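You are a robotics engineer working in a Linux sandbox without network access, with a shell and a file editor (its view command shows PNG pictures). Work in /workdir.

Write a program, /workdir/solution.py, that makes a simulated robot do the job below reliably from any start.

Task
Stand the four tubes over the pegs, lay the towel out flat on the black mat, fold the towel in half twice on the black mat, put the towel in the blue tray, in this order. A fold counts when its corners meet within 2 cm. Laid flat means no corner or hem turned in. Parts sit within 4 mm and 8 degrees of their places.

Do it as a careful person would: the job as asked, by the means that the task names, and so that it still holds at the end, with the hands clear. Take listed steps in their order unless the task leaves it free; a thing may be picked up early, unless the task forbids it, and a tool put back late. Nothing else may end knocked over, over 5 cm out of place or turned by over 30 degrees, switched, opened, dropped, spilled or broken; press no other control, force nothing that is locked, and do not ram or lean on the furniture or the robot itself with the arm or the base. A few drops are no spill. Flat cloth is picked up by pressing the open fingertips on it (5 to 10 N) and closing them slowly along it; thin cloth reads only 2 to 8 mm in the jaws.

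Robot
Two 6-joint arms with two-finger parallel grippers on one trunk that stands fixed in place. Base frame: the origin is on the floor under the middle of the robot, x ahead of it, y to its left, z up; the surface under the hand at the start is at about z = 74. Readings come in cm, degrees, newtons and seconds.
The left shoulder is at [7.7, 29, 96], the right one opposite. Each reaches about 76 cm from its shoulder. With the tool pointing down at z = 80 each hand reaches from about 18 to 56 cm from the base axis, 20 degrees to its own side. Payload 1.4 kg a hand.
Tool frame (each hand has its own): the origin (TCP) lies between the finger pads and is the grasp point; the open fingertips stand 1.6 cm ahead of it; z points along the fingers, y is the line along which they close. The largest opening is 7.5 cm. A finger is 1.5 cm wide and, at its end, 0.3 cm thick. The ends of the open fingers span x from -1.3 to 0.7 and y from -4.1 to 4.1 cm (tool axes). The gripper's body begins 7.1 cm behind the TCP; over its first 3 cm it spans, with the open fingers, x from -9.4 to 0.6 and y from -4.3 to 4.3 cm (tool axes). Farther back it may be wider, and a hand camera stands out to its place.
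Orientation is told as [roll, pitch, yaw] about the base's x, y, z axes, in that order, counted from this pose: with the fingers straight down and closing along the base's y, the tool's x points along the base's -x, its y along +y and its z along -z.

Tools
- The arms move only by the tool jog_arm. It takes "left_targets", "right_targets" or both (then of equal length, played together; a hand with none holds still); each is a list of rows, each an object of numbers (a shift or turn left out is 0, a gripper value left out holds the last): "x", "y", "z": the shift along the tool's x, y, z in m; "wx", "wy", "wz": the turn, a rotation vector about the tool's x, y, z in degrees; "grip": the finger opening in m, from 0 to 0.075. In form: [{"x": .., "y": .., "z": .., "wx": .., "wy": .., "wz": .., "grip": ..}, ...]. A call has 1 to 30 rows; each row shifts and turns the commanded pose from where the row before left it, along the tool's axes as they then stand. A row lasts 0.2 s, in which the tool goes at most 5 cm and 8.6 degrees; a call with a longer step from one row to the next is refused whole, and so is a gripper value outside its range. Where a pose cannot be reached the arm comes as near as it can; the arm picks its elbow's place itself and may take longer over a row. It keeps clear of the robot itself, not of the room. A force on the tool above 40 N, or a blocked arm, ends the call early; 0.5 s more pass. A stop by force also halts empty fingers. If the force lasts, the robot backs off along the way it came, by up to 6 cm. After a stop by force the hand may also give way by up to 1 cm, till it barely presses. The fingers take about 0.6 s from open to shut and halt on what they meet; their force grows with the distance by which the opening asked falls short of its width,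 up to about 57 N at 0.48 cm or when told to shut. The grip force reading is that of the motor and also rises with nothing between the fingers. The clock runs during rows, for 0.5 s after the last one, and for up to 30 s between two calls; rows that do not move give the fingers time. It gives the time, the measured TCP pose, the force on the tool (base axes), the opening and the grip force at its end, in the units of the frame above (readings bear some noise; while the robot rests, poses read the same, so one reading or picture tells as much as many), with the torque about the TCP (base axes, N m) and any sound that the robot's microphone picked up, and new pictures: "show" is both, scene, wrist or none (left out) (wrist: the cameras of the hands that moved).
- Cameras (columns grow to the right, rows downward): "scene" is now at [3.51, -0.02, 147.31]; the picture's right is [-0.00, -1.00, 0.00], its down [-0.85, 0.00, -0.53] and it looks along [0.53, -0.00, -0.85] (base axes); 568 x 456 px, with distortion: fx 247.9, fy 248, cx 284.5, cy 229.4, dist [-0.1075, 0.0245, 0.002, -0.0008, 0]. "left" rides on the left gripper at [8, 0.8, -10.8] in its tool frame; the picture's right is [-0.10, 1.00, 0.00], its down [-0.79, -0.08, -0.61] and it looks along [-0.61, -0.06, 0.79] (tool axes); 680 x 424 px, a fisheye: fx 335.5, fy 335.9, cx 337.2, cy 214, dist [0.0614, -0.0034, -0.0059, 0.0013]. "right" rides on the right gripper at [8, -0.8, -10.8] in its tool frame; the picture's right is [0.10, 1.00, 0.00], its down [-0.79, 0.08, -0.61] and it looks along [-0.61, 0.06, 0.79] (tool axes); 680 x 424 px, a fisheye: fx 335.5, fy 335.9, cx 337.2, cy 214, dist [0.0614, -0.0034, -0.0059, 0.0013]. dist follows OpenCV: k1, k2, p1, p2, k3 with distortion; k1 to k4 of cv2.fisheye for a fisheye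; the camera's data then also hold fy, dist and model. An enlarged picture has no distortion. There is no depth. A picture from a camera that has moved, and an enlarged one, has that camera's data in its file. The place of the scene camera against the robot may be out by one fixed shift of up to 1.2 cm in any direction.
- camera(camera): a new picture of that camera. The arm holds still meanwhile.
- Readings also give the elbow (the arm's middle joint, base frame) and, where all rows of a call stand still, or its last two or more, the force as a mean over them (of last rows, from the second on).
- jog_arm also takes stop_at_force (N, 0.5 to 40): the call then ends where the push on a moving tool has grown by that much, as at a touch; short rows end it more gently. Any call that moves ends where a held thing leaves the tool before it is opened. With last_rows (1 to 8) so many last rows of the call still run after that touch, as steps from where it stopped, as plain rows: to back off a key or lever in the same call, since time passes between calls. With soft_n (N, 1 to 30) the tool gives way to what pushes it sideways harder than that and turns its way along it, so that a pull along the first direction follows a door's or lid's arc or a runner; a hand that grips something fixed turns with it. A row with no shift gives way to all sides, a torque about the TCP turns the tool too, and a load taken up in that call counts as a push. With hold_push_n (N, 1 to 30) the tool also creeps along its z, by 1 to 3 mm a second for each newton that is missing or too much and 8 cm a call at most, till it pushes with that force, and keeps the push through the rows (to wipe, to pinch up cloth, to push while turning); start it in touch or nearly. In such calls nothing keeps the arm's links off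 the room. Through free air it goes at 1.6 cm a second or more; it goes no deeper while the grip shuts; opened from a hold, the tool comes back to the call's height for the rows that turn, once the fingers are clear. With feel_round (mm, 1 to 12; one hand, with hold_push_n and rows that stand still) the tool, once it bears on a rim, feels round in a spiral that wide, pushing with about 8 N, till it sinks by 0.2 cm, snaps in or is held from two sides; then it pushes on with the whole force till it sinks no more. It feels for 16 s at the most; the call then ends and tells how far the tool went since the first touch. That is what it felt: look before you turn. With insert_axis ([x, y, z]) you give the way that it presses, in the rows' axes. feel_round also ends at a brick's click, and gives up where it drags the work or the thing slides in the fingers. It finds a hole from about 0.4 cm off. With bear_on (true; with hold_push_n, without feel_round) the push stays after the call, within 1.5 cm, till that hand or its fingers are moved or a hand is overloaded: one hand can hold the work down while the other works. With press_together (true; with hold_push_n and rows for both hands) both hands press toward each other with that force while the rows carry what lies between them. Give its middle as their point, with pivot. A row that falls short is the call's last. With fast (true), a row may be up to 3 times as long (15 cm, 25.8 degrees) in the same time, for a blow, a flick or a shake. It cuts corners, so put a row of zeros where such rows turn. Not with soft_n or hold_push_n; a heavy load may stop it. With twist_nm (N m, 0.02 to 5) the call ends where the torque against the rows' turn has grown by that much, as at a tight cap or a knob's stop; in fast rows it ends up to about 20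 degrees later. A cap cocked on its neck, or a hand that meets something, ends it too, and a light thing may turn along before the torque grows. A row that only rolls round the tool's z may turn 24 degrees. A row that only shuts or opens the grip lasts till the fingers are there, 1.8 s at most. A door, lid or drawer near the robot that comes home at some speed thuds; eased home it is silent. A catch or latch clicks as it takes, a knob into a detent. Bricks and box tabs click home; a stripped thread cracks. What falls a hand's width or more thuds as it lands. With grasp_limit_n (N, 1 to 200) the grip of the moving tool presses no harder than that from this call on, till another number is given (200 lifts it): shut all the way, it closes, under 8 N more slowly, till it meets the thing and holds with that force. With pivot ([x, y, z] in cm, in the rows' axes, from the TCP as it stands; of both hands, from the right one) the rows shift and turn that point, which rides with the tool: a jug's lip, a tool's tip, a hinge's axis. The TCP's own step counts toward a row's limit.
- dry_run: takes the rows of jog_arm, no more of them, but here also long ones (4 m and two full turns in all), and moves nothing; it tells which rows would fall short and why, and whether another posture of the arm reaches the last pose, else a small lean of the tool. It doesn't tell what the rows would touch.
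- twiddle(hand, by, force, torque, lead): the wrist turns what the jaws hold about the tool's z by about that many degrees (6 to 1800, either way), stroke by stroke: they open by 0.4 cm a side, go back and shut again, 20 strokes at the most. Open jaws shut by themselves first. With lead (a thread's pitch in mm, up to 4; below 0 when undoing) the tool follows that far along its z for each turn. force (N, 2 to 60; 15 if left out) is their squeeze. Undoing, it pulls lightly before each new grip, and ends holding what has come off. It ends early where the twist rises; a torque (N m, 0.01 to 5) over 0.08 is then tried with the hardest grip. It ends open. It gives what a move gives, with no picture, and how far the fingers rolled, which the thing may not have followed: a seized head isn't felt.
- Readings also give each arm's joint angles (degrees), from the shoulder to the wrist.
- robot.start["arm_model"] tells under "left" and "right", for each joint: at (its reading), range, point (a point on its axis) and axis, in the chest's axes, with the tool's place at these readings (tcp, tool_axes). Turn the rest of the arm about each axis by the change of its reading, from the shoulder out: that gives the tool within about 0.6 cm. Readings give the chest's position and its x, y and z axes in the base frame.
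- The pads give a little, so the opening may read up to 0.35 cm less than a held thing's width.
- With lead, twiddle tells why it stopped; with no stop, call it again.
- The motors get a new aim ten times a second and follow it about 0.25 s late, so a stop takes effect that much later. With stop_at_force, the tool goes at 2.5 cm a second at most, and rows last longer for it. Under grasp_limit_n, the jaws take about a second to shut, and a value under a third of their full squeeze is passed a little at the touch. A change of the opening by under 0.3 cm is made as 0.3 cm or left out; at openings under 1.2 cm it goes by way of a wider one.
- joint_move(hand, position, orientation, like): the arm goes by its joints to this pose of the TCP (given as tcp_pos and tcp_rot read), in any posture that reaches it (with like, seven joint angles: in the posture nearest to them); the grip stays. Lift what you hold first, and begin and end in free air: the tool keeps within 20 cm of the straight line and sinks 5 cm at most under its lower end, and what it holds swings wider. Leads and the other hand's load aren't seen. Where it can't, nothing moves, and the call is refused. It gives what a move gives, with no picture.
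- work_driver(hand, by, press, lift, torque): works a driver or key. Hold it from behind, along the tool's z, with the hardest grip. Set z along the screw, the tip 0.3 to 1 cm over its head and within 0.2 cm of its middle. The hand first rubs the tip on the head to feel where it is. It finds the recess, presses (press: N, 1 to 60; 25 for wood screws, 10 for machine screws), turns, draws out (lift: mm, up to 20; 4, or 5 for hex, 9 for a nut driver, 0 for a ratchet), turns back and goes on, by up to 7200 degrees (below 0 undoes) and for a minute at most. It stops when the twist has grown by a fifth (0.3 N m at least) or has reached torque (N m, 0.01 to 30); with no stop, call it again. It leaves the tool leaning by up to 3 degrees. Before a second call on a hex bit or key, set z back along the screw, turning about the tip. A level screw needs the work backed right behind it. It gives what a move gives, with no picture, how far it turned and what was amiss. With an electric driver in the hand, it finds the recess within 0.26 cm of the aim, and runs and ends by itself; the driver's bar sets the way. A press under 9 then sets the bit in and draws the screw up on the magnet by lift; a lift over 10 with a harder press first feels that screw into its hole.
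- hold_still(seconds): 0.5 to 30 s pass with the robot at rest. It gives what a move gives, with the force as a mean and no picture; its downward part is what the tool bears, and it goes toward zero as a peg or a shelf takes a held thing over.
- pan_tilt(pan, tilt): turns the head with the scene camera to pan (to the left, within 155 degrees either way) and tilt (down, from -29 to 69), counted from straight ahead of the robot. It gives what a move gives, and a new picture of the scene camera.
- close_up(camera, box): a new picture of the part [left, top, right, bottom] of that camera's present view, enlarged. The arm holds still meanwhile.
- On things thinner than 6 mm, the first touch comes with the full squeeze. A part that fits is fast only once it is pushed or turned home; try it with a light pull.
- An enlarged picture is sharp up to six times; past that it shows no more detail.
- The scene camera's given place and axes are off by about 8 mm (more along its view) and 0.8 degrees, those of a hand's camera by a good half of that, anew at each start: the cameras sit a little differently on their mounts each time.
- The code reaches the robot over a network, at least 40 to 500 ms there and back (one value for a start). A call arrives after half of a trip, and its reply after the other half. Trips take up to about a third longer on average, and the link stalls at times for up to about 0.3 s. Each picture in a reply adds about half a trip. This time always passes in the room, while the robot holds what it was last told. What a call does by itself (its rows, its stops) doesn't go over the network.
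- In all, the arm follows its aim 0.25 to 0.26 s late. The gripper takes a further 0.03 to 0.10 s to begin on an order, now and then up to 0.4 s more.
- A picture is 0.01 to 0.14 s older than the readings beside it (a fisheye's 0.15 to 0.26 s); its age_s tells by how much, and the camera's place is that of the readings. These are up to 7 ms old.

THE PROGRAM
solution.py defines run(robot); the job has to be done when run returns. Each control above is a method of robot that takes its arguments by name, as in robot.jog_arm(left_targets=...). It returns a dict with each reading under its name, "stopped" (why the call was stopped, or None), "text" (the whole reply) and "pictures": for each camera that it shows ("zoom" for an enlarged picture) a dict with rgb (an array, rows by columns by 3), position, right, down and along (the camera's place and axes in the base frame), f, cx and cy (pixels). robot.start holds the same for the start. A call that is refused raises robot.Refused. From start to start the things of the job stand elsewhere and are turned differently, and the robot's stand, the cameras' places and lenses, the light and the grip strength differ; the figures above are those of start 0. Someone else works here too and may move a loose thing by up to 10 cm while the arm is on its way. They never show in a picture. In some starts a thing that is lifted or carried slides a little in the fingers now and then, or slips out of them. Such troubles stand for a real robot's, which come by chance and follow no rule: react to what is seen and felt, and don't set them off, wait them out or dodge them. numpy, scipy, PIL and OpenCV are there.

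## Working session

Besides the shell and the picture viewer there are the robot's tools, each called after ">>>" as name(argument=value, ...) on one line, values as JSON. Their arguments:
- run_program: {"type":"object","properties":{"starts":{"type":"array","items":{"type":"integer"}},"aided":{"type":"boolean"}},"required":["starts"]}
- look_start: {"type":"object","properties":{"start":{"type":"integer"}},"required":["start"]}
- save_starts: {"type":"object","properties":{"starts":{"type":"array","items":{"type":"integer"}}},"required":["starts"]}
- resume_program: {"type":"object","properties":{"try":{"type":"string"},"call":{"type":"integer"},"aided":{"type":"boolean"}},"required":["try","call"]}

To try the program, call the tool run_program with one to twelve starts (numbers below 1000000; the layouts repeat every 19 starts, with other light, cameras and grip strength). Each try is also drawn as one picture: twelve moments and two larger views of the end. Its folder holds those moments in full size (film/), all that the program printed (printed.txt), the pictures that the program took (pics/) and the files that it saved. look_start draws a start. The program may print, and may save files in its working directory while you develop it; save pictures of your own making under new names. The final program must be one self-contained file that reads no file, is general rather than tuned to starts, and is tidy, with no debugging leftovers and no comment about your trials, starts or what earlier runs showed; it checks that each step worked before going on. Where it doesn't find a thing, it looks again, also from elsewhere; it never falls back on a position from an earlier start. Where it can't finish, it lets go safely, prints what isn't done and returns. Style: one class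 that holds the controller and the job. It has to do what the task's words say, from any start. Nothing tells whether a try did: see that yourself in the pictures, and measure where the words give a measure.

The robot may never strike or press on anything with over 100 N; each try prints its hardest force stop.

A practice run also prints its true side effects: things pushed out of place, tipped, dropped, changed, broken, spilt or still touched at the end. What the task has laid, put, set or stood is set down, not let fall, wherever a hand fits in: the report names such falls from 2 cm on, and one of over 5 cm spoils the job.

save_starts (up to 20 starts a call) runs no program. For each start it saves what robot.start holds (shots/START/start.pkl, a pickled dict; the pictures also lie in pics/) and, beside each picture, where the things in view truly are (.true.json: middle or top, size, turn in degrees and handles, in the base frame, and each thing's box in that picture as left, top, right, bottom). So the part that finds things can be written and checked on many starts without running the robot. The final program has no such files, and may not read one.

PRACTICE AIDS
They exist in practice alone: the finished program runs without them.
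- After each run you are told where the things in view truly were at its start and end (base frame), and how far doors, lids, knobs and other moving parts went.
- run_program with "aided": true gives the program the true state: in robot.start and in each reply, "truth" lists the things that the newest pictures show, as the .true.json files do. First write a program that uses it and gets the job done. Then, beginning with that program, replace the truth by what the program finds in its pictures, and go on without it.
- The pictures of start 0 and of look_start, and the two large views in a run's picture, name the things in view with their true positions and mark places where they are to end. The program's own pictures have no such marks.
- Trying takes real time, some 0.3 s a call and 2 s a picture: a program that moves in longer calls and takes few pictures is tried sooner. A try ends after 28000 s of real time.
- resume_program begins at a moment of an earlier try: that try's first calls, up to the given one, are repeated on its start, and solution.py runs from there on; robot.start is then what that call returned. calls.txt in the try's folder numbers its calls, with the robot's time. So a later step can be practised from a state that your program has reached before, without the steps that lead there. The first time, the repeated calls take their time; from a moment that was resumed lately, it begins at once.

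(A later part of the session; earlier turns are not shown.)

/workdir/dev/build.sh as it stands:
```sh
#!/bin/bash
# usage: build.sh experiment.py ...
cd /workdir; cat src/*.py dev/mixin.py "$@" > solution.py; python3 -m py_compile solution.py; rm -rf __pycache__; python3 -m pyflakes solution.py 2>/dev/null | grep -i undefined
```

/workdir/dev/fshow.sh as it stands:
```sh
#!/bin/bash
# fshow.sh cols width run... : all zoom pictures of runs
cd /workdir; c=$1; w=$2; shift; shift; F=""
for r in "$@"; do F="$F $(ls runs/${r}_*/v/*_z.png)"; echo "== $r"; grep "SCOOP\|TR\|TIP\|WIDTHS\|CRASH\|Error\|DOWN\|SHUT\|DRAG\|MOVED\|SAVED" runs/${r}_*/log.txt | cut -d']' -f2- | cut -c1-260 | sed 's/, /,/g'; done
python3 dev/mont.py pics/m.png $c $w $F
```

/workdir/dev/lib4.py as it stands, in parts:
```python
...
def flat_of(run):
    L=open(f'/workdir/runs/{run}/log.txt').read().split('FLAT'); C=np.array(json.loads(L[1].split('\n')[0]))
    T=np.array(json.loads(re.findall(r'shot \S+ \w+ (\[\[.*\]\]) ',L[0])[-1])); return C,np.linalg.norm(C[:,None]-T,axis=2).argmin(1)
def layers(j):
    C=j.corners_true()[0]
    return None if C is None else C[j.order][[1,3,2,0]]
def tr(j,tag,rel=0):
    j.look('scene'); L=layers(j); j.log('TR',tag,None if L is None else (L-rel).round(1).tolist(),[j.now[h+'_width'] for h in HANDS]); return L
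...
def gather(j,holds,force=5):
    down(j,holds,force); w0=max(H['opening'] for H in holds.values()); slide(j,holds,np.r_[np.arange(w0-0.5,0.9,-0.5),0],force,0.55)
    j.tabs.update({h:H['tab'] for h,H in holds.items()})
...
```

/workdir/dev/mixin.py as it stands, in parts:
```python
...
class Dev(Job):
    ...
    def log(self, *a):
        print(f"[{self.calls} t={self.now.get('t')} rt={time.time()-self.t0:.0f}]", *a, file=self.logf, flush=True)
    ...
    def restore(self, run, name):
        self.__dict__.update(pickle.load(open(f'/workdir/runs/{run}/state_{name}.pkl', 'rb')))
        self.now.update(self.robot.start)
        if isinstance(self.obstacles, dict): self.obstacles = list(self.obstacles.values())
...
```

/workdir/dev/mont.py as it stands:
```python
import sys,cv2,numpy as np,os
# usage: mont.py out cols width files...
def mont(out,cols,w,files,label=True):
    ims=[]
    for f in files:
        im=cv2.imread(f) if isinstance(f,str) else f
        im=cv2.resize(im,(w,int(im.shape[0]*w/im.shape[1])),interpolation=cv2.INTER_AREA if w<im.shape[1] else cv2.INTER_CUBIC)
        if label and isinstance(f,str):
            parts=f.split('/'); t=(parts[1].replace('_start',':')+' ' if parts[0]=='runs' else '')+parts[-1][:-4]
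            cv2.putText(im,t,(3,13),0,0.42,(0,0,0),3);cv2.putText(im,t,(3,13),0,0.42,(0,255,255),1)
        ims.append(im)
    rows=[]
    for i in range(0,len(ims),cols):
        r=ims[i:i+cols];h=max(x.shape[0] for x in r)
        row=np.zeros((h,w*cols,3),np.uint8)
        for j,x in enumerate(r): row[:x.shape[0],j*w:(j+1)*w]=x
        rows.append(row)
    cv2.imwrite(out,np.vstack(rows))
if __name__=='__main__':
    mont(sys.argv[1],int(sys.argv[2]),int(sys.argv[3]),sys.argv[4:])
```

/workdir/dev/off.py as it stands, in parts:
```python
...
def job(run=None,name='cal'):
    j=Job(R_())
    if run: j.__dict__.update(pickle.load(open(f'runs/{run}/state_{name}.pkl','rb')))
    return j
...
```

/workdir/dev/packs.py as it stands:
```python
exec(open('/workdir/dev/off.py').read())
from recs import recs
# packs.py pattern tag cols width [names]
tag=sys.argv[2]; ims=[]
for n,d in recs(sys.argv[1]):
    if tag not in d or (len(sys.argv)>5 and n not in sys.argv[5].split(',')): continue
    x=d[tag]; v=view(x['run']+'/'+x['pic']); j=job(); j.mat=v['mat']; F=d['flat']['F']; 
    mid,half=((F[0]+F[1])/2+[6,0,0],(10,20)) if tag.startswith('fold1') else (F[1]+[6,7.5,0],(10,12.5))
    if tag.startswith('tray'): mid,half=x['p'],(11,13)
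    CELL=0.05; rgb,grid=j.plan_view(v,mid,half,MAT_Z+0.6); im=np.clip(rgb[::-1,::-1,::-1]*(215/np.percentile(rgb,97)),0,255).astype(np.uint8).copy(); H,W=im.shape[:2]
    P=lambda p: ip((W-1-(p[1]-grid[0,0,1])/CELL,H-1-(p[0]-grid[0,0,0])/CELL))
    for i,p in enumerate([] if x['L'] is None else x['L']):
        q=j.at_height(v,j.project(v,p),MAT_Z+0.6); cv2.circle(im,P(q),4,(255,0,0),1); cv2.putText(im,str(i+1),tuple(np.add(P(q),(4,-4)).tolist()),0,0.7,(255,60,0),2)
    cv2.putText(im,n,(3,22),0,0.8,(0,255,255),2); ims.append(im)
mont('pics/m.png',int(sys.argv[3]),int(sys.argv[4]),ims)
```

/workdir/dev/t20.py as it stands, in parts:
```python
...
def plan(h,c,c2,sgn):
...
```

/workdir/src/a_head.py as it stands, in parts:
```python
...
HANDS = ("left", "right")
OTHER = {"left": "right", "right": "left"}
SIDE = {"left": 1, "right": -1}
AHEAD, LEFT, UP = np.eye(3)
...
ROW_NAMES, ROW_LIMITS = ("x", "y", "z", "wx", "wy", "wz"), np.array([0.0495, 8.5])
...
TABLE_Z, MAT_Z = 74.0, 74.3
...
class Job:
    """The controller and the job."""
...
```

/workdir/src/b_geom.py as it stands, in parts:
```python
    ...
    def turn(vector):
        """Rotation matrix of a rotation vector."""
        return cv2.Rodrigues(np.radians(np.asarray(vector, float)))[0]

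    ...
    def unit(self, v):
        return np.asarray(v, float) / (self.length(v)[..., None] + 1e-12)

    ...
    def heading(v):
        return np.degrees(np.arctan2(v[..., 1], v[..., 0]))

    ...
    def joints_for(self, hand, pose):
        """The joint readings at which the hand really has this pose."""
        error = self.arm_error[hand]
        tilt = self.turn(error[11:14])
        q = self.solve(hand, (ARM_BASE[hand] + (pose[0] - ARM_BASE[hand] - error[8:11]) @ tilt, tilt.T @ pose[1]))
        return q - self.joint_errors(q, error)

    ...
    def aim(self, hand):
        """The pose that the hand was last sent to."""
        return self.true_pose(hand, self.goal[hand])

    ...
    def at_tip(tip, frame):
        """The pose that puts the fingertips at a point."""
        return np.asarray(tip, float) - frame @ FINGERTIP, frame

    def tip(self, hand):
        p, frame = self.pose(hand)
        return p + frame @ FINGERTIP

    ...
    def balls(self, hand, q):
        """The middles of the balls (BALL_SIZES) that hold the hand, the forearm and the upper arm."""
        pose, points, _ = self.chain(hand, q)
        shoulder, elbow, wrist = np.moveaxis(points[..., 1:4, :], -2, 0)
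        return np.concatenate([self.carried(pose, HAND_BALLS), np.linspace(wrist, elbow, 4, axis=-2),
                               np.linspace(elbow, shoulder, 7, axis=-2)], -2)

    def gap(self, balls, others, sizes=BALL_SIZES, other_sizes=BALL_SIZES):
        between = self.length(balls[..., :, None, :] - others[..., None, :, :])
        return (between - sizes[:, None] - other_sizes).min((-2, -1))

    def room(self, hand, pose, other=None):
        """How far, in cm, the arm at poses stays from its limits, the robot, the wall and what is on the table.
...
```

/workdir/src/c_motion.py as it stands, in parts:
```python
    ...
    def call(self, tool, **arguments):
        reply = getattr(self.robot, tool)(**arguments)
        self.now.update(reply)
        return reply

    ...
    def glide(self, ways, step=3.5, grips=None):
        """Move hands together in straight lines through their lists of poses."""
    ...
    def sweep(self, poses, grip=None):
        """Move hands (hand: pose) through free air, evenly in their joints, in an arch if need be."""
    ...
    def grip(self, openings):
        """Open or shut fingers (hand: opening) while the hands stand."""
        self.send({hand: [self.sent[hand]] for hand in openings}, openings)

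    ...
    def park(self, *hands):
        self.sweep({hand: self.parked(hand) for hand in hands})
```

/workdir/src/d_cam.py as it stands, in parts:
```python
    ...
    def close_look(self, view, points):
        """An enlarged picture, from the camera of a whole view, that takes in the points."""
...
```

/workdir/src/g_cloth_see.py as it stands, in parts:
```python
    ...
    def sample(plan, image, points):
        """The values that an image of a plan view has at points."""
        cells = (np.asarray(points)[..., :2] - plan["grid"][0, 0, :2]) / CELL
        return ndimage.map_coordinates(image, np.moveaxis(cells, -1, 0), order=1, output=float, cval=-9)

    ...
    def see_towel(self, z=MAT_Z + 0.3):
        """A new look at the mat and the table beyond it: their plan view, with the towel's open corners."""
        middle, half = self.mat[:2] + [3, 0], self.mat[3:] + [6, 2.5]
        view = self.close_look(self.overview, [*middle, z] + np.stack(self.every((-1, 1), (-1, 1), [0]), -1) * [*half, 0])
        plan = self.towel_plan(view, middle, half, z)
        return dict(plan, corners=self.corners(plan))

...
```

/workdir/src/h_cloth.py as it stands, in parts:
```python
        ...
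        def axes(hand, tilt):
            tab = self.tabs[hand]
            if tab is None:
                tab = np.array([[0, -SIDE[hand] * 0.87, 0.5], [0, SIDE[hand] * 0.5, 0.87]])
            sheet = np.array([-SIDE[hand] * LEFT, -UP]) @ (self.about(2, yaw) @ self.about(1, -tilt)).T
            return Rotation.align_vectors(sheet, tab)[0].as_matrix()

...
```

View /workdir/pics/m.png

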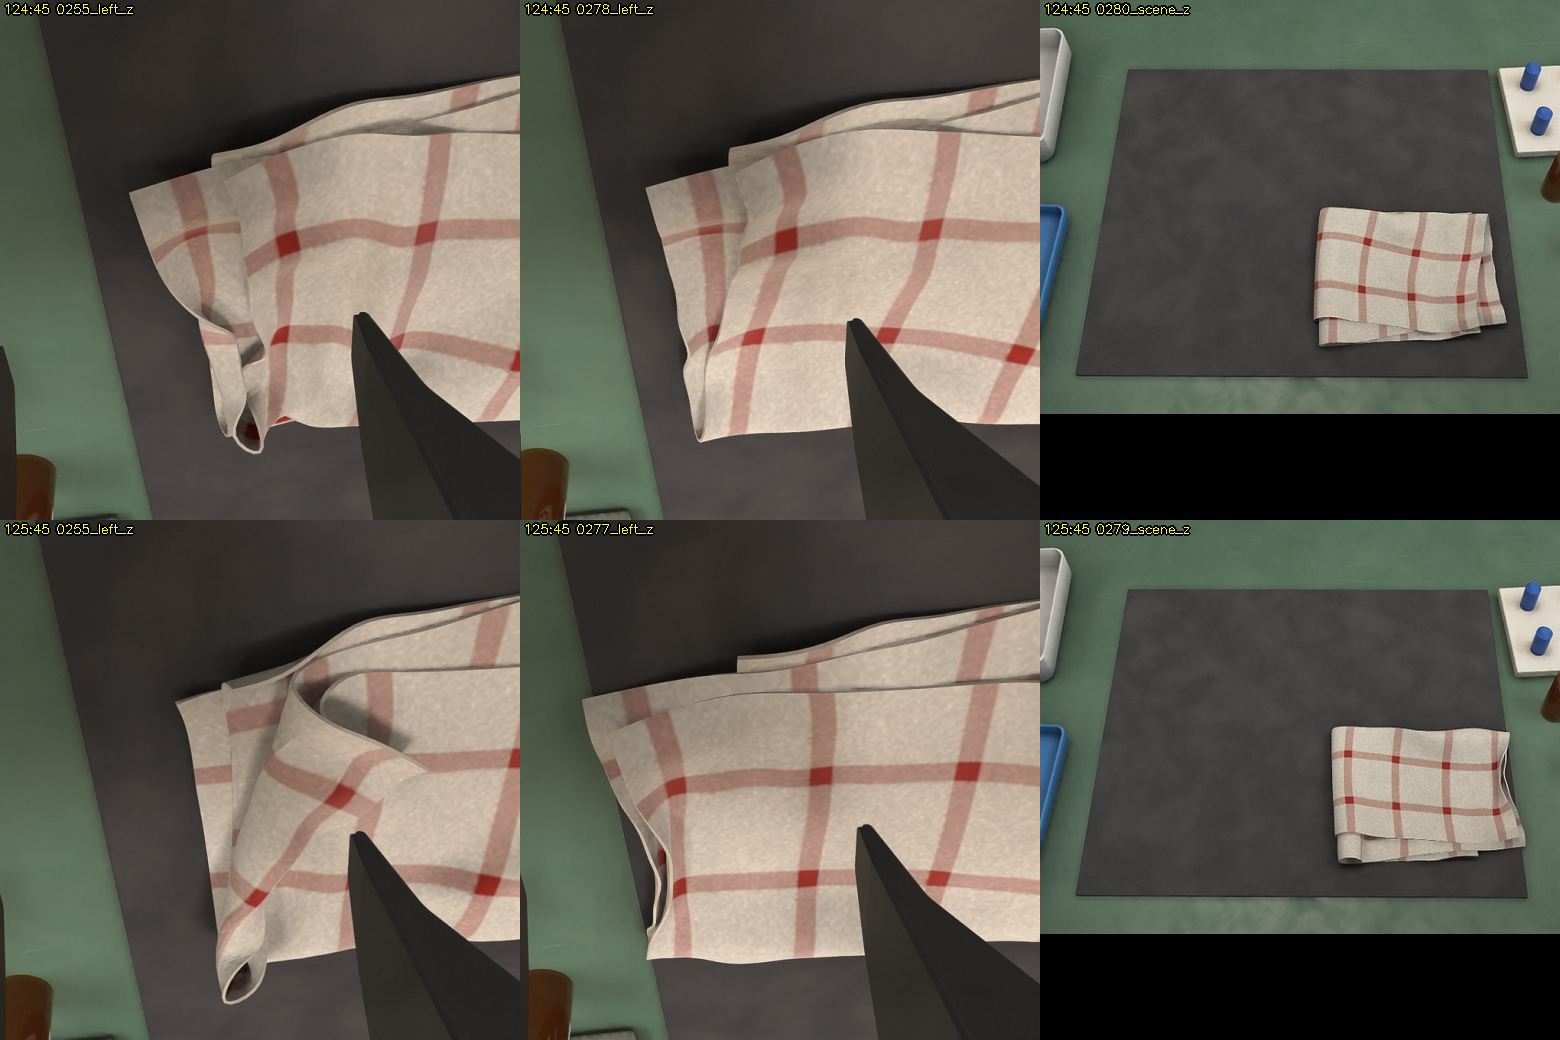

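```bash
cd /workdir; python3 dev/packs.py '109*' fold2 6 320
```

```text
(no output)
```

View /workdir/pics/m.png

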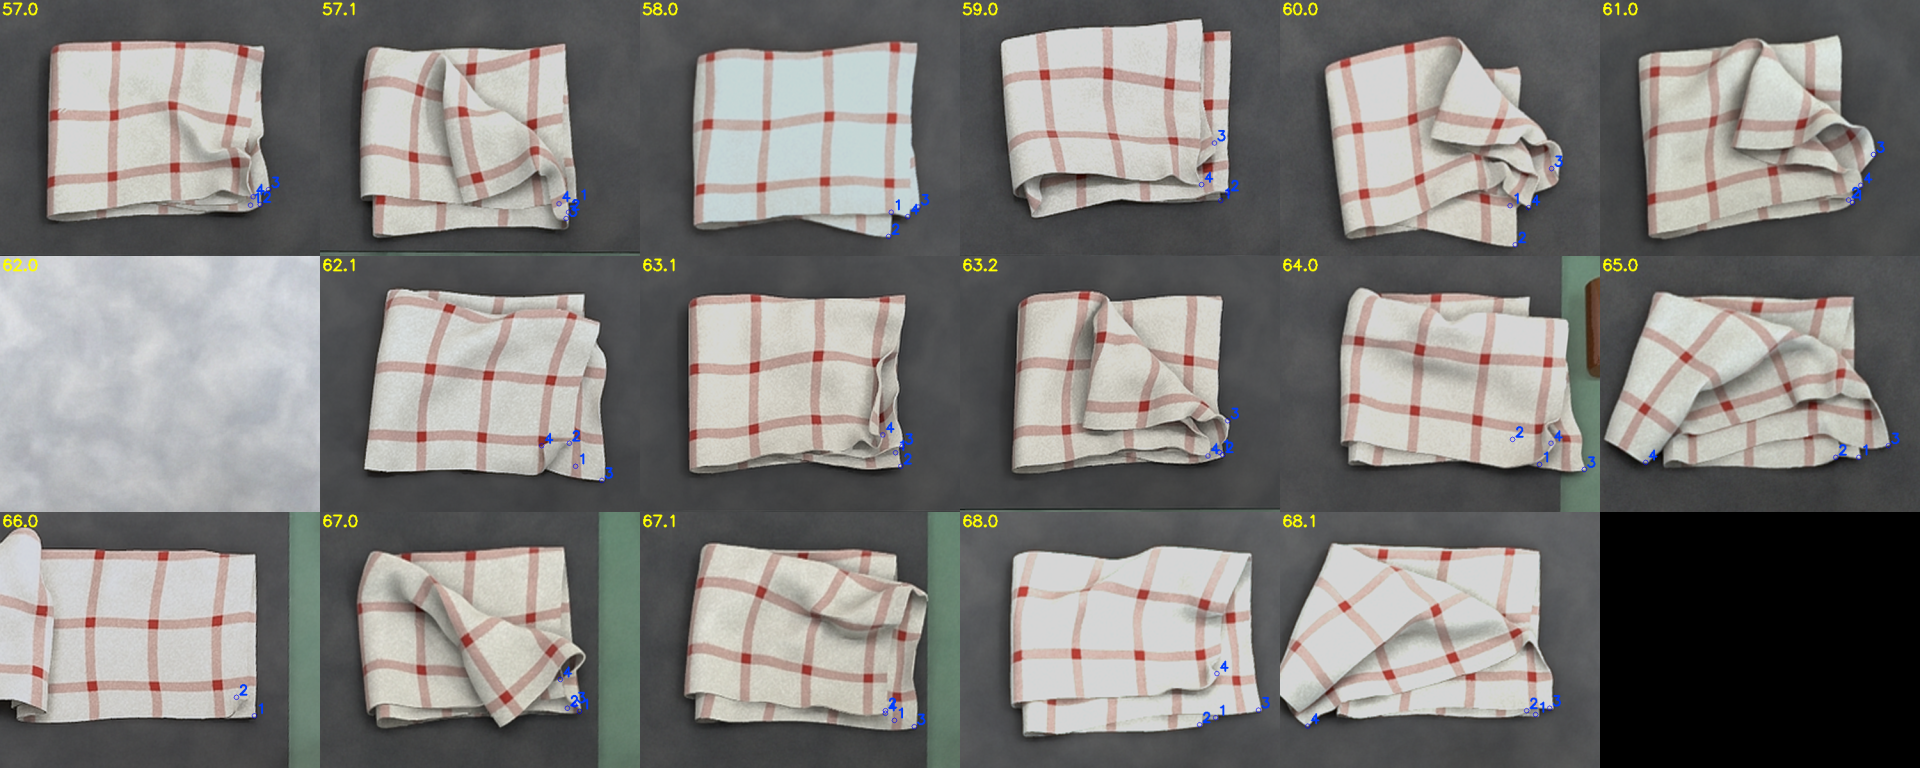

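```bash
cd /workdir; cat dev/off.py; cat > dev/t44.py <<'EOF'
exec(open('/workdir/dev/off.py').read())
j=job(); j.wall=53; j.obstacles=[]
for near in ('right','left'):
  far=OTHER[near]
  for x0 in (28.5,33):
    for lean in (20,30,40,50):
      out=[]
      for y,z in ((1.5,0),(-7,19),(1.5,8),(9,1.5)):
        P={h:j.at_tip([x0+(2.7 if h==near else 11),y,MAT_Z+z],j.axes(-90*SIDE[h],lean)) for h in HANDS}
        out.append([round(float(j.room(h,P[h])),1) for h in HANDS]+[round(float(j.gap(*[j.balls(h,j.joints_for(h,P[h])) for h in HANDS])),1)])
      print(near,x0,lean,out)
EOF
python3 dev/t44.py
```

```text
import sys,glob,json,os,pickle; sys.path.insert(0,'/workdir/dev'); os.chdir('/workdir')
from mont import mont
exec(''.join(open(f).read() for f in sorted(glob.glob('src/*.py'))))
np.set_printoptions(precision=2, suppress=True, linewidth=200)
class R_: start={}
def job(run=None,name='cal'):
    j=Job(R_())
    if run: j.__dict__.update(pickle.load(open(f'runs/{run}/state_{name}.pkl','rb')))
    return j
def view(f):
    f=f[:-4] if f.endswith(('.png','.pkl')) else f
    v=pickle.load(open(f+'.pkl','rb')); v['rgb']=cv2.imread(f+'.png')[:,:,::-1].copy(); v['name']=f
    if 'gain' not in v:
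        o=sorted(glob.glob(os.path.dirname(f)+'/*_'+v['camera']+'.png'))
        if o:
            w=pickle.load(open(o[0][:-4]+'.pkl','rb')); w['rgb']=cv2.imread(o[0])[:,:,::-1]; v['gain']=GREY/job().own_grey(w)
        else: v['gain']=GREY/np.median(v['rgb'][v['rgb'].max(-1)<110],0)
    v['rgb']=(v['rgb']*v['gain']).astype(np.float32); return v
def truth(i):
    d={}
    for c in ['scene','left','right']:
        for o in json.load(open(f'/workdir/shots/{i%19}/pics/000_{c}.true.json'))['things']:
            o=dict(o);o.pop('box',None); d[json.dumps(o)]=o
    T={}
    for o in d.values(): T.setdefault(o['name'],[]).append(o)
    return T
def bgr(v): return np.clip(v['rgb'][:,:,::-1],0,255).astype(np.uint8).copy()
def draw_plan(plan,corners=(),true=None,text=''):
    im=bgr(plan)[::-1,::-1].copy(); H,W=im.shape[:2]; P=lambda p: ip((W-1-(p[1]-plan['grid'][0,0,1])/CELL,H-1-(p[0]-plan['grid'][0,0,0])/CELL))
    cv2.drawContours(im,cv2.findContours(plan['cloth'][::-1,::-1].astype(np.uint8),cv2.RETR_LIST,cv2.CHAIN_APPROX_NONE)[0],-1,(0,160,0),1)
    for p in ([] if true is None else true): cv2.circle(im,P(p),4,(255,0,0),1)
    for c in corners:
        cv2.line(im,P(c['tip']),P(c['tip']+5*c['edges'][0]),(0,255,255),2); cv2.line(im,P(c['tip']),P(c['tip']+2.5*c['edges'][1]),(255,255,0),2)
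        cv2.putText(im,f"{c['doubt']:.1f}/{c['missing']:.1f}",tuple(np.add(P(c['tip']),(-30,-6)).tolist()),0,0.5,(255,0,255),1)
    cv2.putText(im,text,(3,14),0,0.5,(0,255,255),1); return im
def ip(p): return tuple(int(round(float(x))) for x in p)
right 28.5 20 [[6.8, 6.2, -7.0], [4.1, 10.5, -7.0], [14.8, 9.4, -7.0], [8.3, 6.6, -7.0]]
right 28.5 30 [[4.5, 4.5, -6.6], [10.1, 13.1, -6.6], [12.5, 9.3, -6.6], [6.0, 6.0, -6.6]]
right 28.5 40 [[2.0, 2.0, -4.6], [15.1, 14.0, -4.6], [10.0, 9.1, -4.6], [3.5, 3.5, -4.6]]
right 28.5 50 [[-0.5, -0.5, -1.9], [16.9, 13.9, -1.9], [7.5, 7.5, -1.9], [1.0, 1.0, -1.9]]
right 33 20 [[6.8, 6.8, -7.0], [-2.0, 9.4, -7.7], [13.0, 13.3, -7.0], [8.3, 8.3, -7.0]]
right 33 30 [[4.5, 4.5, -6.6], [4.2, 12.0, -6.6], [12.5, 12.5, -6.6], [6.0, 6.0, -6.6]]
right 33 40 [[2.0, 2.0, -4.6], [11.1, 14.6, -4.6], [10.0, 10.0, -4.6], [3.5, 3.5, -4.6]]
right 33 50 [[-0.5, -0.5, -1.9], [16.0, 14.2, -1.9], [7.5, 7.5, -1.9], [1.0, 1.0, -1.9]]
left 28.5 20 [[6.2, 6.8, -7.0], [9.0, 8.2, -7.0], [9.4, 14.7, -7.0], [6.6, 8.3, -7.0]]
left 28.5 30 [[4.5, 4.5, -6.6], [13.7, 10.8, -6.6], [9.3, 12.5, -6.6], [6.0, 6.0, -6.6]]
left 28.5 40 [[2.0, 2.0, -4.6], [14.0, 13.3, -4.6], [9.1, 10.0, -4.6], [3.5, 3.5, -4.6]]
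left 28.5 50 [[-0.5, -0.5, -1.9], [13.9, 13.9, -1.9], [7.5, 7.5, -1.9], [1.0, 1.0, -1.9]]
left 33 20 [[6.8, 6.8, -7.0], [7.1, 6.1, -7.0], [13.3, 12.2, -7.0], [8.3, 6.0, -7.0]]
left 33 30 [[4.5, 4.5, -6.6], [12.0, 8.9, -6.6], [12.5, 12.5, -6.6], [6.0, 6.0, -6.6]]
left 33 40 [[2.0, 2.0, -4.6], [16.8, 11.5, -4.6], [10.0, 10.0, -4.6], [3.5, 3.5, -4.6]]
left 33 50 [[-0.5, -0.5, -1.9], [17.6, 13.7, -1.9], [7.5, 7.5, -1.9], [1.0, 1.0, -1.9]]
```

```bash
cd /workdir; cat > dev/e46.py <<'EOF'
def main(j):
    run='065_start45'; j.restore(run,'fold1'); first=True
    for near in ('right','left'):
      for cam in (1,-1):
        for lean in (10,20,30,40):
          res=[]
          for sep in (10.5,8.3,7):
            rows={}
            for h in HANDS:
                F=j.axes(-90*SIDE[h]*cam,lean*cam); x=35+sep/2*(-1 if h==near else 1)
                path=np.array([j.sent[h]]+[j.joints_for(h,j.at_tip([x,1.5+s*SIDE[h],MAT_Z+z],F)) for s,z in ((12,10),(4,6),(0,3),(0,0.3))])
                rows[h+'_targets']=[dict(zip(ROW_NAMES,r)) for r in j.rows(h,path).tolist()]
            try: t=j.robot.dry_run(**rows)['text']
            except Exception as e: t='REFUSED '+str(e)
            res.append(t[:230])
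          j.log('TR',near,cam,lean,res)
EOF
dev/build.sh dev/lib4.py dev/e46.py
```

```text
(no output)
```

>>> resume_program(try="065_start45", call=227, aided=true)

```text
start 45: the program ran to its end; ended at 408 s after 48 calls; force stops 0; side effects: none; picture: runs/126_start45/film.png
truly, at the start (base frame, cm): peg drainer middle [55.0, -24.6, 76.5], turned -86.0 degrees; rinsed tube middle [61.5, -34.4, 77.3], turned -159.0 degrees; rinsed tube middle [44.9, -22.8, 77.3], turned 165.0 degrees; rinsed tube middle [37.8, -25.8, 77.3], turned -52.0 degrees; rinsed tube middle [35.7, -33.3, 77.3], turned -124.0 degrees; towel middle [55.4, 40.7, 75.9], its own corners [[50.9, 46.1, 77.2], [50.3, 31.8, 74.5], [63.6, 32.1, 74.5], [62.6, 49.1, 74.8]], 30% lying open; black mat top [43.0, 3.5, 74.3], turned -90.0 degrees; tray top [33.5, 39.2, 74.4], turned -93.0 degrees; blue tray middle [33.5, 39.2, 75.1], turned -93.0 degrees; low tub middle [55.8, 40.6, 76.0], turned -88.0 degrees
truly, at the end (base frame, cm): peg drainer middle [55.0, -24.6, 76.5], turned -86.0 degrees; rinsed tube middle [61.5, -34.4, 77.3], turned -159.0 degrees; rinsed tube middle [44.9, -22.8, 77.3], turned 165.0 degrees; rinsed tube middle [37.8, -25.8, 77.3], turned -52.0 degrees; rinsed tube middle [35.7, -33.3, 77.3], turned -124.0 degrees; towel middle [35.1, 2.9, 74.6], its own corners [[30.2, -14.5, 74.9], [29.2, 19.2, 74.9], [28.9, 19.6, 75.9], [29.6, -13.3, 76.1]], 54% lying open; black mat top [43.0, 3.5, 74.3], turned -90.0 degrees; tray top [33.5, 39.2, 74.4], turned -93.0 degrees; blue tray middle [33.5, 39.2, 75.1], turned -93.0 degrees; low tub middle [55.8, 40.6, 76.0], turned -88.0 degrees
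```

```bash
cd /workdir; cut -d']' -f2- runs/126_start45/log.txt | cut -c1-520
```

```text
 TR right 1 10 ['left hand would fall short: row 2 (row 2: the arm would meet the other arm; short by 1.2 cm and 0.0 degrees; another posture of the arm reaches the last pose)\nright hand would fall short: row 2 (row 2: the arm would meet the other', 'left hand would fall short: row 2, 3 (row 2: the arm would meet the other arm; short by 3.2 cm and 0.0 degrees; another posture of the arm reaches the last pose)\nright hand would fall short: row 2 (row 2: the arm would meet the ot', 'left hand would fall short: row 2
 TR right 1 20 ['left hand would fall short: row 3 (row 3: the arm would meet the other arm; short by 3.2 cm and 0.0 degrees; another posture of the arm reaches the last pose)\nright hand would fall short: row 3 (row 3: the arm would meet the other', 'left hand would fall short: row 3 (row 3: the arm would meet the other arm; short by 3.5 cm and 0.0 degrees; another posture of the arm reaches the last pose)\nright hand would fall short: row 3 (row 3: the arm would meet the other', 'left hand would fall short: row 3
 TR right 1 30 ['every row is in reach', 'left hand would fall short: row 3, 4 (row 3: the arm would meet the other arm; short by 0.4 cm and 0.0 degrees; another posture of the arm reaches the last pose)', 'every row is in reach']
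 TR right 1 40 ['every row is in reach', 'every row is in reach', 'every row is in reach']
 TR right -1 10 ['left hand would fall short: row 3, 4 (row 3: joint 6 at its end (1 is at the shoulder); short by 3.4 cm and 0.0 degrees; no clear posture reaches the last pose from here; it does with the tool turned by [-11.0, 10.0, -2.0] degrees', 'left hand would fall short: row 3, 4 (row 3: joint 6 at its end (1 is at the shoulder); short by 4.1 cm and 0.0 degrees; no clear posture reaches the last pose from here; it does with the tool turned by [-11.0, 10.0, -2.0] degrees', 'left hand would fall short: row 3,
 TR right -1 20 ['left hand would fall short: row 3, 4 (row 3: joint 6 at its end (1 is at the shoulder); short by 1.0 cm and 0.0 degrees; no clear posture reaches the last pose from here; it does with the tool turned by [-15.0, 0.0, 0.0] degrees a', 'left hand would fall short: row 3, 4 (row 3: joint 6 at its end (1 is at the shoulder); short by 1.6 cm and 0.0 degrees; no clear posture reaches the last pose from here; it does with the tool turned by [-15.0, 0.0, 0.0] degrees a', 'left hand would fall short: row 3,
 TR right -1 30 ['right hand would fall short: row 2, 3, 4 (row 2: joint 6 at its end (1 is at the shoulder); short by 5.1 cm and 0.0 degrees; no clear posture reaches the last pose from here; it does with the tool turned by [-1.0, 25.0, 16.0] degr', 'right hand would fall short: row 2, 3, 4 (row 2: joint 6 at its end (1 is at the shoulder); short by 4.4 cm and 0.0 degrees; no clear posture reaches the last pose from here; it does with the tool turned by [-1.0, 25.0, 16.0] degr', 'left hand would fall short: row 4 
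 TR right -1 40 ['right hand would fall short: row 2, 3, 4 (row 2: joint 6 at its end (1 is at the shoulder); short by 3.9 cm and 0.0 degrees; no clear posture reaches the last pose from here; it does with the tool turned by [-1.0, 22.0, 20.0] degr', 'right hand would fall short: row 2, 3, 4 (row 2: joint 6 at its end (1 is at the shoulder); short by 3.4 cm and 0.0 degrees; no clear posture reaches the last pose from here; it does with the tool turned by [-1.0, 11.0, 10.0] degr', 'right hand would fall short: row 2
 TR left 1 10 ['left hand would fall short: row 2 (row 2: the arm would meet the other arm; short by 1.2 cm and 0.0 degrees; another posture of the arm reaches the last pose)\nright hand would fall short: row 2 (row 2: the arm would meet the other', 'left hand would fall short: row 2 (row 2: the arm would meet the other arm; short by 2.3 cm and 0.0 degrees; another posture of the arm reaches the last pose)\nright hand would fall short: row 2 (row 2: the arm would meet the other', 'left hand would fall short: row 2 
 TR left 1 20 ['left hand would fall short: row 3 (row 3: the arm would meet the other arm; short by 1.8 cm and 0.0 degrees; another posture of the arm reaches the last pose)\nright hand would fall short: row 3 (row 3: the arm would meet the other', 'left hand would fall short: row 3 (row 3: the arm would meet the other arm; short by 3.5 cm and 0.0 degrees; another posture of the arm reaches the last pose)\nright hand would fall short: row 3 (row 3: the arm would meet the other', 'left hand would fall short: row 3 
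 TR left 1 30 ['every row is in reach', 'every row is in reach', 'left hand would fall short: row 3, 4 (row 3: the arm would meet the other arm; short by 0.9 cm and 0.0 degrees; another posture of the arm reaches the last pose)']
 TR left 1 40 ['every row is in reach', 'every row is in reach', 'every row is in reach']
 TR left -1 10 ['left hand would fall short: row 2, 3, 4 (row 2: joint 6 at its end (1 is at the shoulder); short by 4.8 cm and 0.0 degrees; no clear posture reaches the last pose from here; it does with the tool turned by [-21.0, 21.0, -5.0] degr', 'left hand would fall short: row 2, 3, 4 (row 2: joint 6 at its end (1 is at the shoulder); short by 4.1 cm and 0.0 degrees; no clear posture reaches the last pose from here; it does with the tool turned by [-21.0, 21.0, -5.0] degr', 'left hand would fall short: row 2, 
 TR left -1 20 ['left hand would fall short: row 2, 3, 4 (row 2: joint 6 at its end (1 is at the shoulder); short by 2.2 cm and 0.0 degrees; no clear posture reaches the last pose from here; it does with the tool turned by [-21.0, 20.0, -8.0] degr', 'left hand would fall short: row 2, 3, 4 (row 2: joint 6 at its end (1 is at the shoulder); short by 1.4 cm and 0.0 degrees; no clear posture reaches the last pose from here; it does with the tool turned by [-21.0, 20.0, -8.0] degr', 'left hand would fall short: row 2, 
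 TR left -1 30 ['left hand would fall short: row 3, 4 (row 3: joint 6 at its end (1 is at the shoulder); short by 5.2 cm and 0.0 degrees; no clear posture reaches the last pose from here; it does with the tool turned by [-11.0, 9.0, -6.0] degrees ', 'left hand would fall short: row 3, 4 (row 3: joint 6 at its end (1 is at the shoulder); short by 4.8 cm and 0.0 degrees; no clear posture reaches the last pose from here; it does with the tool turned by [-11.0, 9.0, -6.0] degrees ', 'left hand would fall short: row 3, 
 TR left -1 40 ['left hand would fall short: row 3, 4 (row 3: joint 6 at its end (1 is at the shoulder); short by 4.3 cm and 0.0 degrees; no clear posture reaches the last pose from here; it does with the tool turned by [-10.0, 8.0, -7.0] degrees ', 'left hand would fall short: row 3, 4 (row 3: joint 6 at its end (1 is at the shoulder); short by 3.8 cm and 0.0 degrees; no clear posture reaches the last pose from here; it does with the tool turned by [-10.0, 8.0, -7.0] degrees ', 'left hand would fall short: row 3, 
```

```bash
cd /workdir; cat >> dev/lib4.py <<'EOF'
def edge_pts(j,plan,mid,along):
    across=np.cross(UP,along); s=np.arange(-10,10,0.05); ins=np.mean([j.sample(plan,plan['inside'],mid+k*along+s[:,None]*across) for k in (-0.7,0,0.7)],0)>0
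    return mid+s[ins].min()*across,mid+s[ins].max()*across,across
def scene3(j,tag,rel=0):
    j.close_look(j.overview,np.array([[26,-20,74],[26,22,74],[46,-20,92],[46,22,92.]])+[0,j.mat[1]-3,0]); L=layers(j); j.log('TR',tag,None if L is None else (L-rel).round(1).tolist(),[j.now[h+'_width'] for h in HANDS]); return L
def midlift(j,plan,mid,along,near='right',lean=38,deep=(3.3,2.2),off=0.6,step=6,pics=1,force=6,high=19,y1=9,w=2.5,stretch=0.3):
    a,b,across=edge_pts(j,plan,mid,along); holds={}
    for h,e,inw,d in ((near,a,across,deep[0]),(OTHER[near],b,-across,deep[1])):
        F=j.turn(3*np.cross(inw,UP))@j.axes(j.heading(SIDE[h]*along),lean); out=0.8
        holds[h]=dict(tip=np.r_[e[:2],MAT_Z+0.5]+(d+out)/2*inw-out*inw+off*SIDE[h]*along,frame=F,opening=d+out,inward=inw,tab=None,room=0)
    w0=max(H['opening'] for H in holds.values())
    for H in holds.values(): H['tip']=H['tip']-(w0-H['opening'])/2*H['inward']; H['opening']=w0
    j.sweep({h:j.at_tip(H['tip']+7*UP-6*SIDE[h]*along,H['frame']) for h,H in holds.items()})
    gather(j,holds,force); T={h:j.tip(h) for h in HANDS}; j.log('TIP',[T[h]-mid for h in HANDS]); m=(T['left']+T['right'])/2
    at=lambda s,z:{h:j.at_tip(np.r_[(T[h]+s*along-stretch/2*holds[h]['inward'])[:2],MAT_Z+z],holds[h]['frame']) for h in HANDS}
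    go=lambda P,st:j.glide({h:[at(*p)[h] for p in P] for h in HANDS},st)
    go([(0,3)],1.5); scene3(j,'lift')
    s1=m[1]-y1; go([(0,high),(s1+18,high)],3); j.call('hold_still',seconds=0.8); scene3(j,'hang',m)
    go([(s1+15,high-1.5),(s1+3,4.5)],step); go([(s1,2.2)],1.5); L=scene3(j,'down'); j.log('TR',(L-L[0]).round(1).tolist())
    j.grip(dict.fromkeys(HANDS,w)); j.tabs.clear()
    j.glide({h:[(j.aim(h)[0]-3*j.aim(h)[1][:,2]+1.5*UP,j.aim(h)[1]),(j.aim(h)[0]-9*j.aim(h)[1][:,2]+2*UP,j.aim(h)[1])] for h in HANDS},2); j.park(*HANDS)
    j.see_towel(); L=layers(j); j.log('TR free',L[0],(L-L[0]).round(1).tolist())
EOF
cat > dev/e46.py <<'EOF'
def main(j):
    run='065_start45'; j.restore(run,'fold1'); C,j.order=flat_of(run); plan=Job.see_towel(j); A=tr(j,'start'); B=A.copy(); B[:,2]=MAT_Z; k=j.run_no-127
    midlift(j,plan,(B[0]+B[3])/2+[6,0,0],j.unit(B[0]-B[3]),near=['right','left'][k])
EOF
dev/build.sh dev/lib4.py dev/e46.py
```

```text
(no output)
```

>>> resume_program(try="065_start45", call=227, aided=true)

```text
start 45: the program ran to its end; ended at 441 s after 30 calls; force stops 0; side effects: none; picture: runs/127_start45/film.png
truly, at the start (base frame, cm): peg drainer middle [55.0, -24.6, 76.5], turned -86.0 degrees; rinsed tube middle [61.5, -34.4, 77.3], turned -159.0 degrees; rinsed tube middle [44.9, -22.8, 77.3], turned 165.0 degrees; rinsed tube middle [37.8, -25.8, 77.3], turned -52.0 degrees; rinsed tube middle [35.7, -33.3, 77.3], turned -124.0 degrees; towel middle [55.4, 40.7, 75.9], its own corners [[50.9, 46.1, 77.2], [50.3, 31.8, 74.5], [63.6, 32.1, 74.5], [62.6, 49.1, 74.8]], 30% lying open; black mat top [43.0, 3.5, 74.3], turned -90.0 degrees; tray top [33.5, 39.2, 74.4], turned -93.0 degrees; blue tray middle [33.5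, 39.2, 75.1], turned -93.0 degrees; low tub middle [55.8, 40.6, 76.0], turned -88.0 degrees
truly, at the end (base frame, cm): peg drainer middle [55.0, -24.6, 76.5], turned -86.0 degrees; rinsed tube middle [61.5, -34.4, 77.3], turned -159.0 degrees; rinsed tube middle [44.9, -22.8, 77.3], turned 165.0 degrees; rinsed tube middle [37.8, -25.8, 77.3], turned -52.0 degrees; rinsed tube middle [35.7, -33.3, 77.3], turned -124.0 degrees; towel middle [37.8, 3.0, 75.5], its own corners [[40.2, -9.1, 75.1], [45.8, -3.8, 75.7], [30.2, -1.2, 74.4], [29.5, -3.7, 74.4]], 37% lying open; black mat top [43.0, 3.5, 74.3], turned -90.0 degrees; tray top [33.5, 39.2, 74.4], turned -93.0 degrees; blue tray middle [33.5, 39.2, 75.1], turned -93.0 degrees; low tub middle [55.8, 40.6, 76.0], turned -88.0 degrees
```

>>> resume_program(try="065_start45", call=227, aided=true)

```text
start 45: the program ran to its end; ended at 443 s after 32 calls; force stops 0; side effects: none; picture: runs/128_start45/film.png
truly, at the start (base frame, cm): peg drainer middle [55.0, -24.6, 76.5], turned -86.0 degrees; rinsed tube middle [61.5, -34.4, 77.3], turned -159.0 degrees; rinsed tube middle [44.9, -22.8, 77.3], turned 165.0 degrees; rinsed tube middle [37.8, -25.8, 77.3], turned -52.0 degrees; rinsed tube middle [35.7, -33.3, 77.3], turned -124.0 degrees; towel middle [55.4, 40.7, 75.9], its own corners [[50.9, 46.1, 77.2], [50.3, 31.8, 74.5], [63.6, 32.1, 74.5], [62.6, 49.1, 74.8]], 30% lying open; black mat top [43.0, 3.5, 74.3], turned -90.0 degrees; tray top [33.5, 39.2, 74.4], turned -93.0 degrees; blue tray middle [33.5, 39.2, 75.1], turned -93.0 degrees; low tub middle [55.8, 40.6, 76.0], turned -88.0 degrees
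truly, at the end (base frame, cm): peg drainer middle [55.0, -24.6, 76.5], turned -86.0 degrees; rinsed tube middle [61.5, -34.4, 77.3], turned -159.0 degrees; rinsed tube middle [44.9, -22.8, 77.3], turned 165.0 degrees; rinsed tube middle [37.8, -25.8, 77.3], turned -52.0 degrees; rinsed tube middle [35.7, -33.3, 77.3], turned -124.0 degrees; towel middle [37.8, 2.9, 75.6], its own corners [[38.2, -9.8, 75.2], [39.2, -5.5, 74.5], [31.9, -3.0, 74.4], [34.3, -2.7, 75.8]], 32% lying open; black mat top [43.0, 3.5, 74.3], turned -90.0 degrees; tray top [33.5, 39.2, 74.4], turned -93.0 degrees; blue tray middle [33.5, 39.2, 75.1], turned -93.0 degrees; low tub middle [55.8, 40.6, 76.0], turned -88.0 degrees
```

```bash
cd /workdir; dev/fshow.sh 5 400 127 128; grep ODD runs/12[78]*/log.txt | cut -c1-250
```

```text
== 127
 TR start [[29.4,-15.1,74.9],[28.8,-13.9,76.1],[28.2,19.0,75.9],[28.5,18.6,74.9]] [1.5,1.52]
 DOWN [array([-0.34,-0.34,-0.46]),array([-0.37, 0.18,-0.32])]
 SHUT [(3.6,3.3,-0.04,0.06),(3.6,3.3,-0.45,0.28),(3.1,3.2,-0.13,0.03),(3.1,1.9,-0.22,0.28),(2.4,2.8,-0.15,0.11),(2.6,1.3,-0.12,0.29),(2.0,2.3,-0.08,0.09),(2.0,0.9,-0.03,0.28),(1.5,2.1,-0.03,0.13),(1.5,0.8,0.11,0.34),(1.0
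 TIP [array([ 4.17,-0.38, 0.39]),array([-5.43, 0.18, 0.18])]
 TR lift [[30.0,-14.9,75.0],[28.2,-12.2,75.7],[28.4,18.2,76.1],[29.0,18.5,74.8]] [0.22,0.22]
 TR hang [[5.5,-12.8,-0.2],[-7.0,-14.5,6.8],[-5.4,-5.6,4.1],[8.2,-8.0,-0.2]] [0.22,0.22]
 TR down [[39.4,-9.8,75.1],[28.6,-4.2,74.4],[29.6,-1.7,74.4],[45.0,-4.5,75.7]] [0.22,0.22]
 TR [[0.0,0.0,0.0],[-10.8,5.6,-0.7],[-9.8,8.1,-0.7],[5.6,5.3,0.6]]
 TR free [39.38 -9.76 75.1 ] [[0.0,0.0,0.0],[-10.7,5.5,-0.7],[-10.0,8.0,-0.7],[5.6,5.3,0.6]]
== 128
 TR start [[29.4,-15.1,74.9],[28.8,-13.9,76.1],[28.2,19.0,75.9],[28.5,18.6,74.9]] [1.5,1.52]
 DOWN [array([-0.41, 0.26,-0.33]),array([-0.33,-0.26,-0.43])]
 SHUT [(3.6,3.3,0.17,0.19),(3.6,3.3,-0.29,0.1),(3.1,3.8,0.02,0.15),(3.1,2.4,-0.19,0.11),(2.6,3.9,-0.2,0.16),(2.6,1.9,-0.1,0.12),(2.0,3.2,-0.04,0.23),(2.1,1.6,-0.08,0.12),'alarm',(1.6,3.1,0.05,0.26),(1.5,1.3,0.04,0.24),(
 TIP [array([-4.9 ,-0.12, 0.27]),array([4.55,0.35,0.25])]
 TR lift [[29.4,-14.7,74.9],[28.3,-12.4,75.7],[29.1,18.6,75.9],[29.2,18.3,75.1]] [0.16,0.18]
 TR hang [[4.4,-16.1,0.7],[-3.2,-14.3,4.9],[-3.1,-6.5,3.1],[3.8,-9.8,0.0]] [0.16,0.18]
 TR down [[37.4,-10.5,75.2],[33.4,-3.3,75.9],[31.1,-3.6,74.4],[38.4,-6.2,74.6]] [0.16,0.18]
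 TR [[0.0,0.0,0.0],[-4.0,7.2,0.7],[-6.3,6.9,-0.8],[1.0,4.4,-0.6]]
 TR free [ 37.38 -10.45  75.2 ] [[0.0,0.0,0.0],[-3.9,7.1,0.6],[-6.3,6.8,-0.8],[1.0,4.3,-0.7]]
runs/128_start45/log.txt:[241 t=417.6 rt=20] ODD jog_arm {'stopped': 'stopped in row 2 (left hand): the held thing left the tool; the commanded pose is now the measured one', 'stopped in row 2 (left hand)': 'the held thing left the tool; the commande
```

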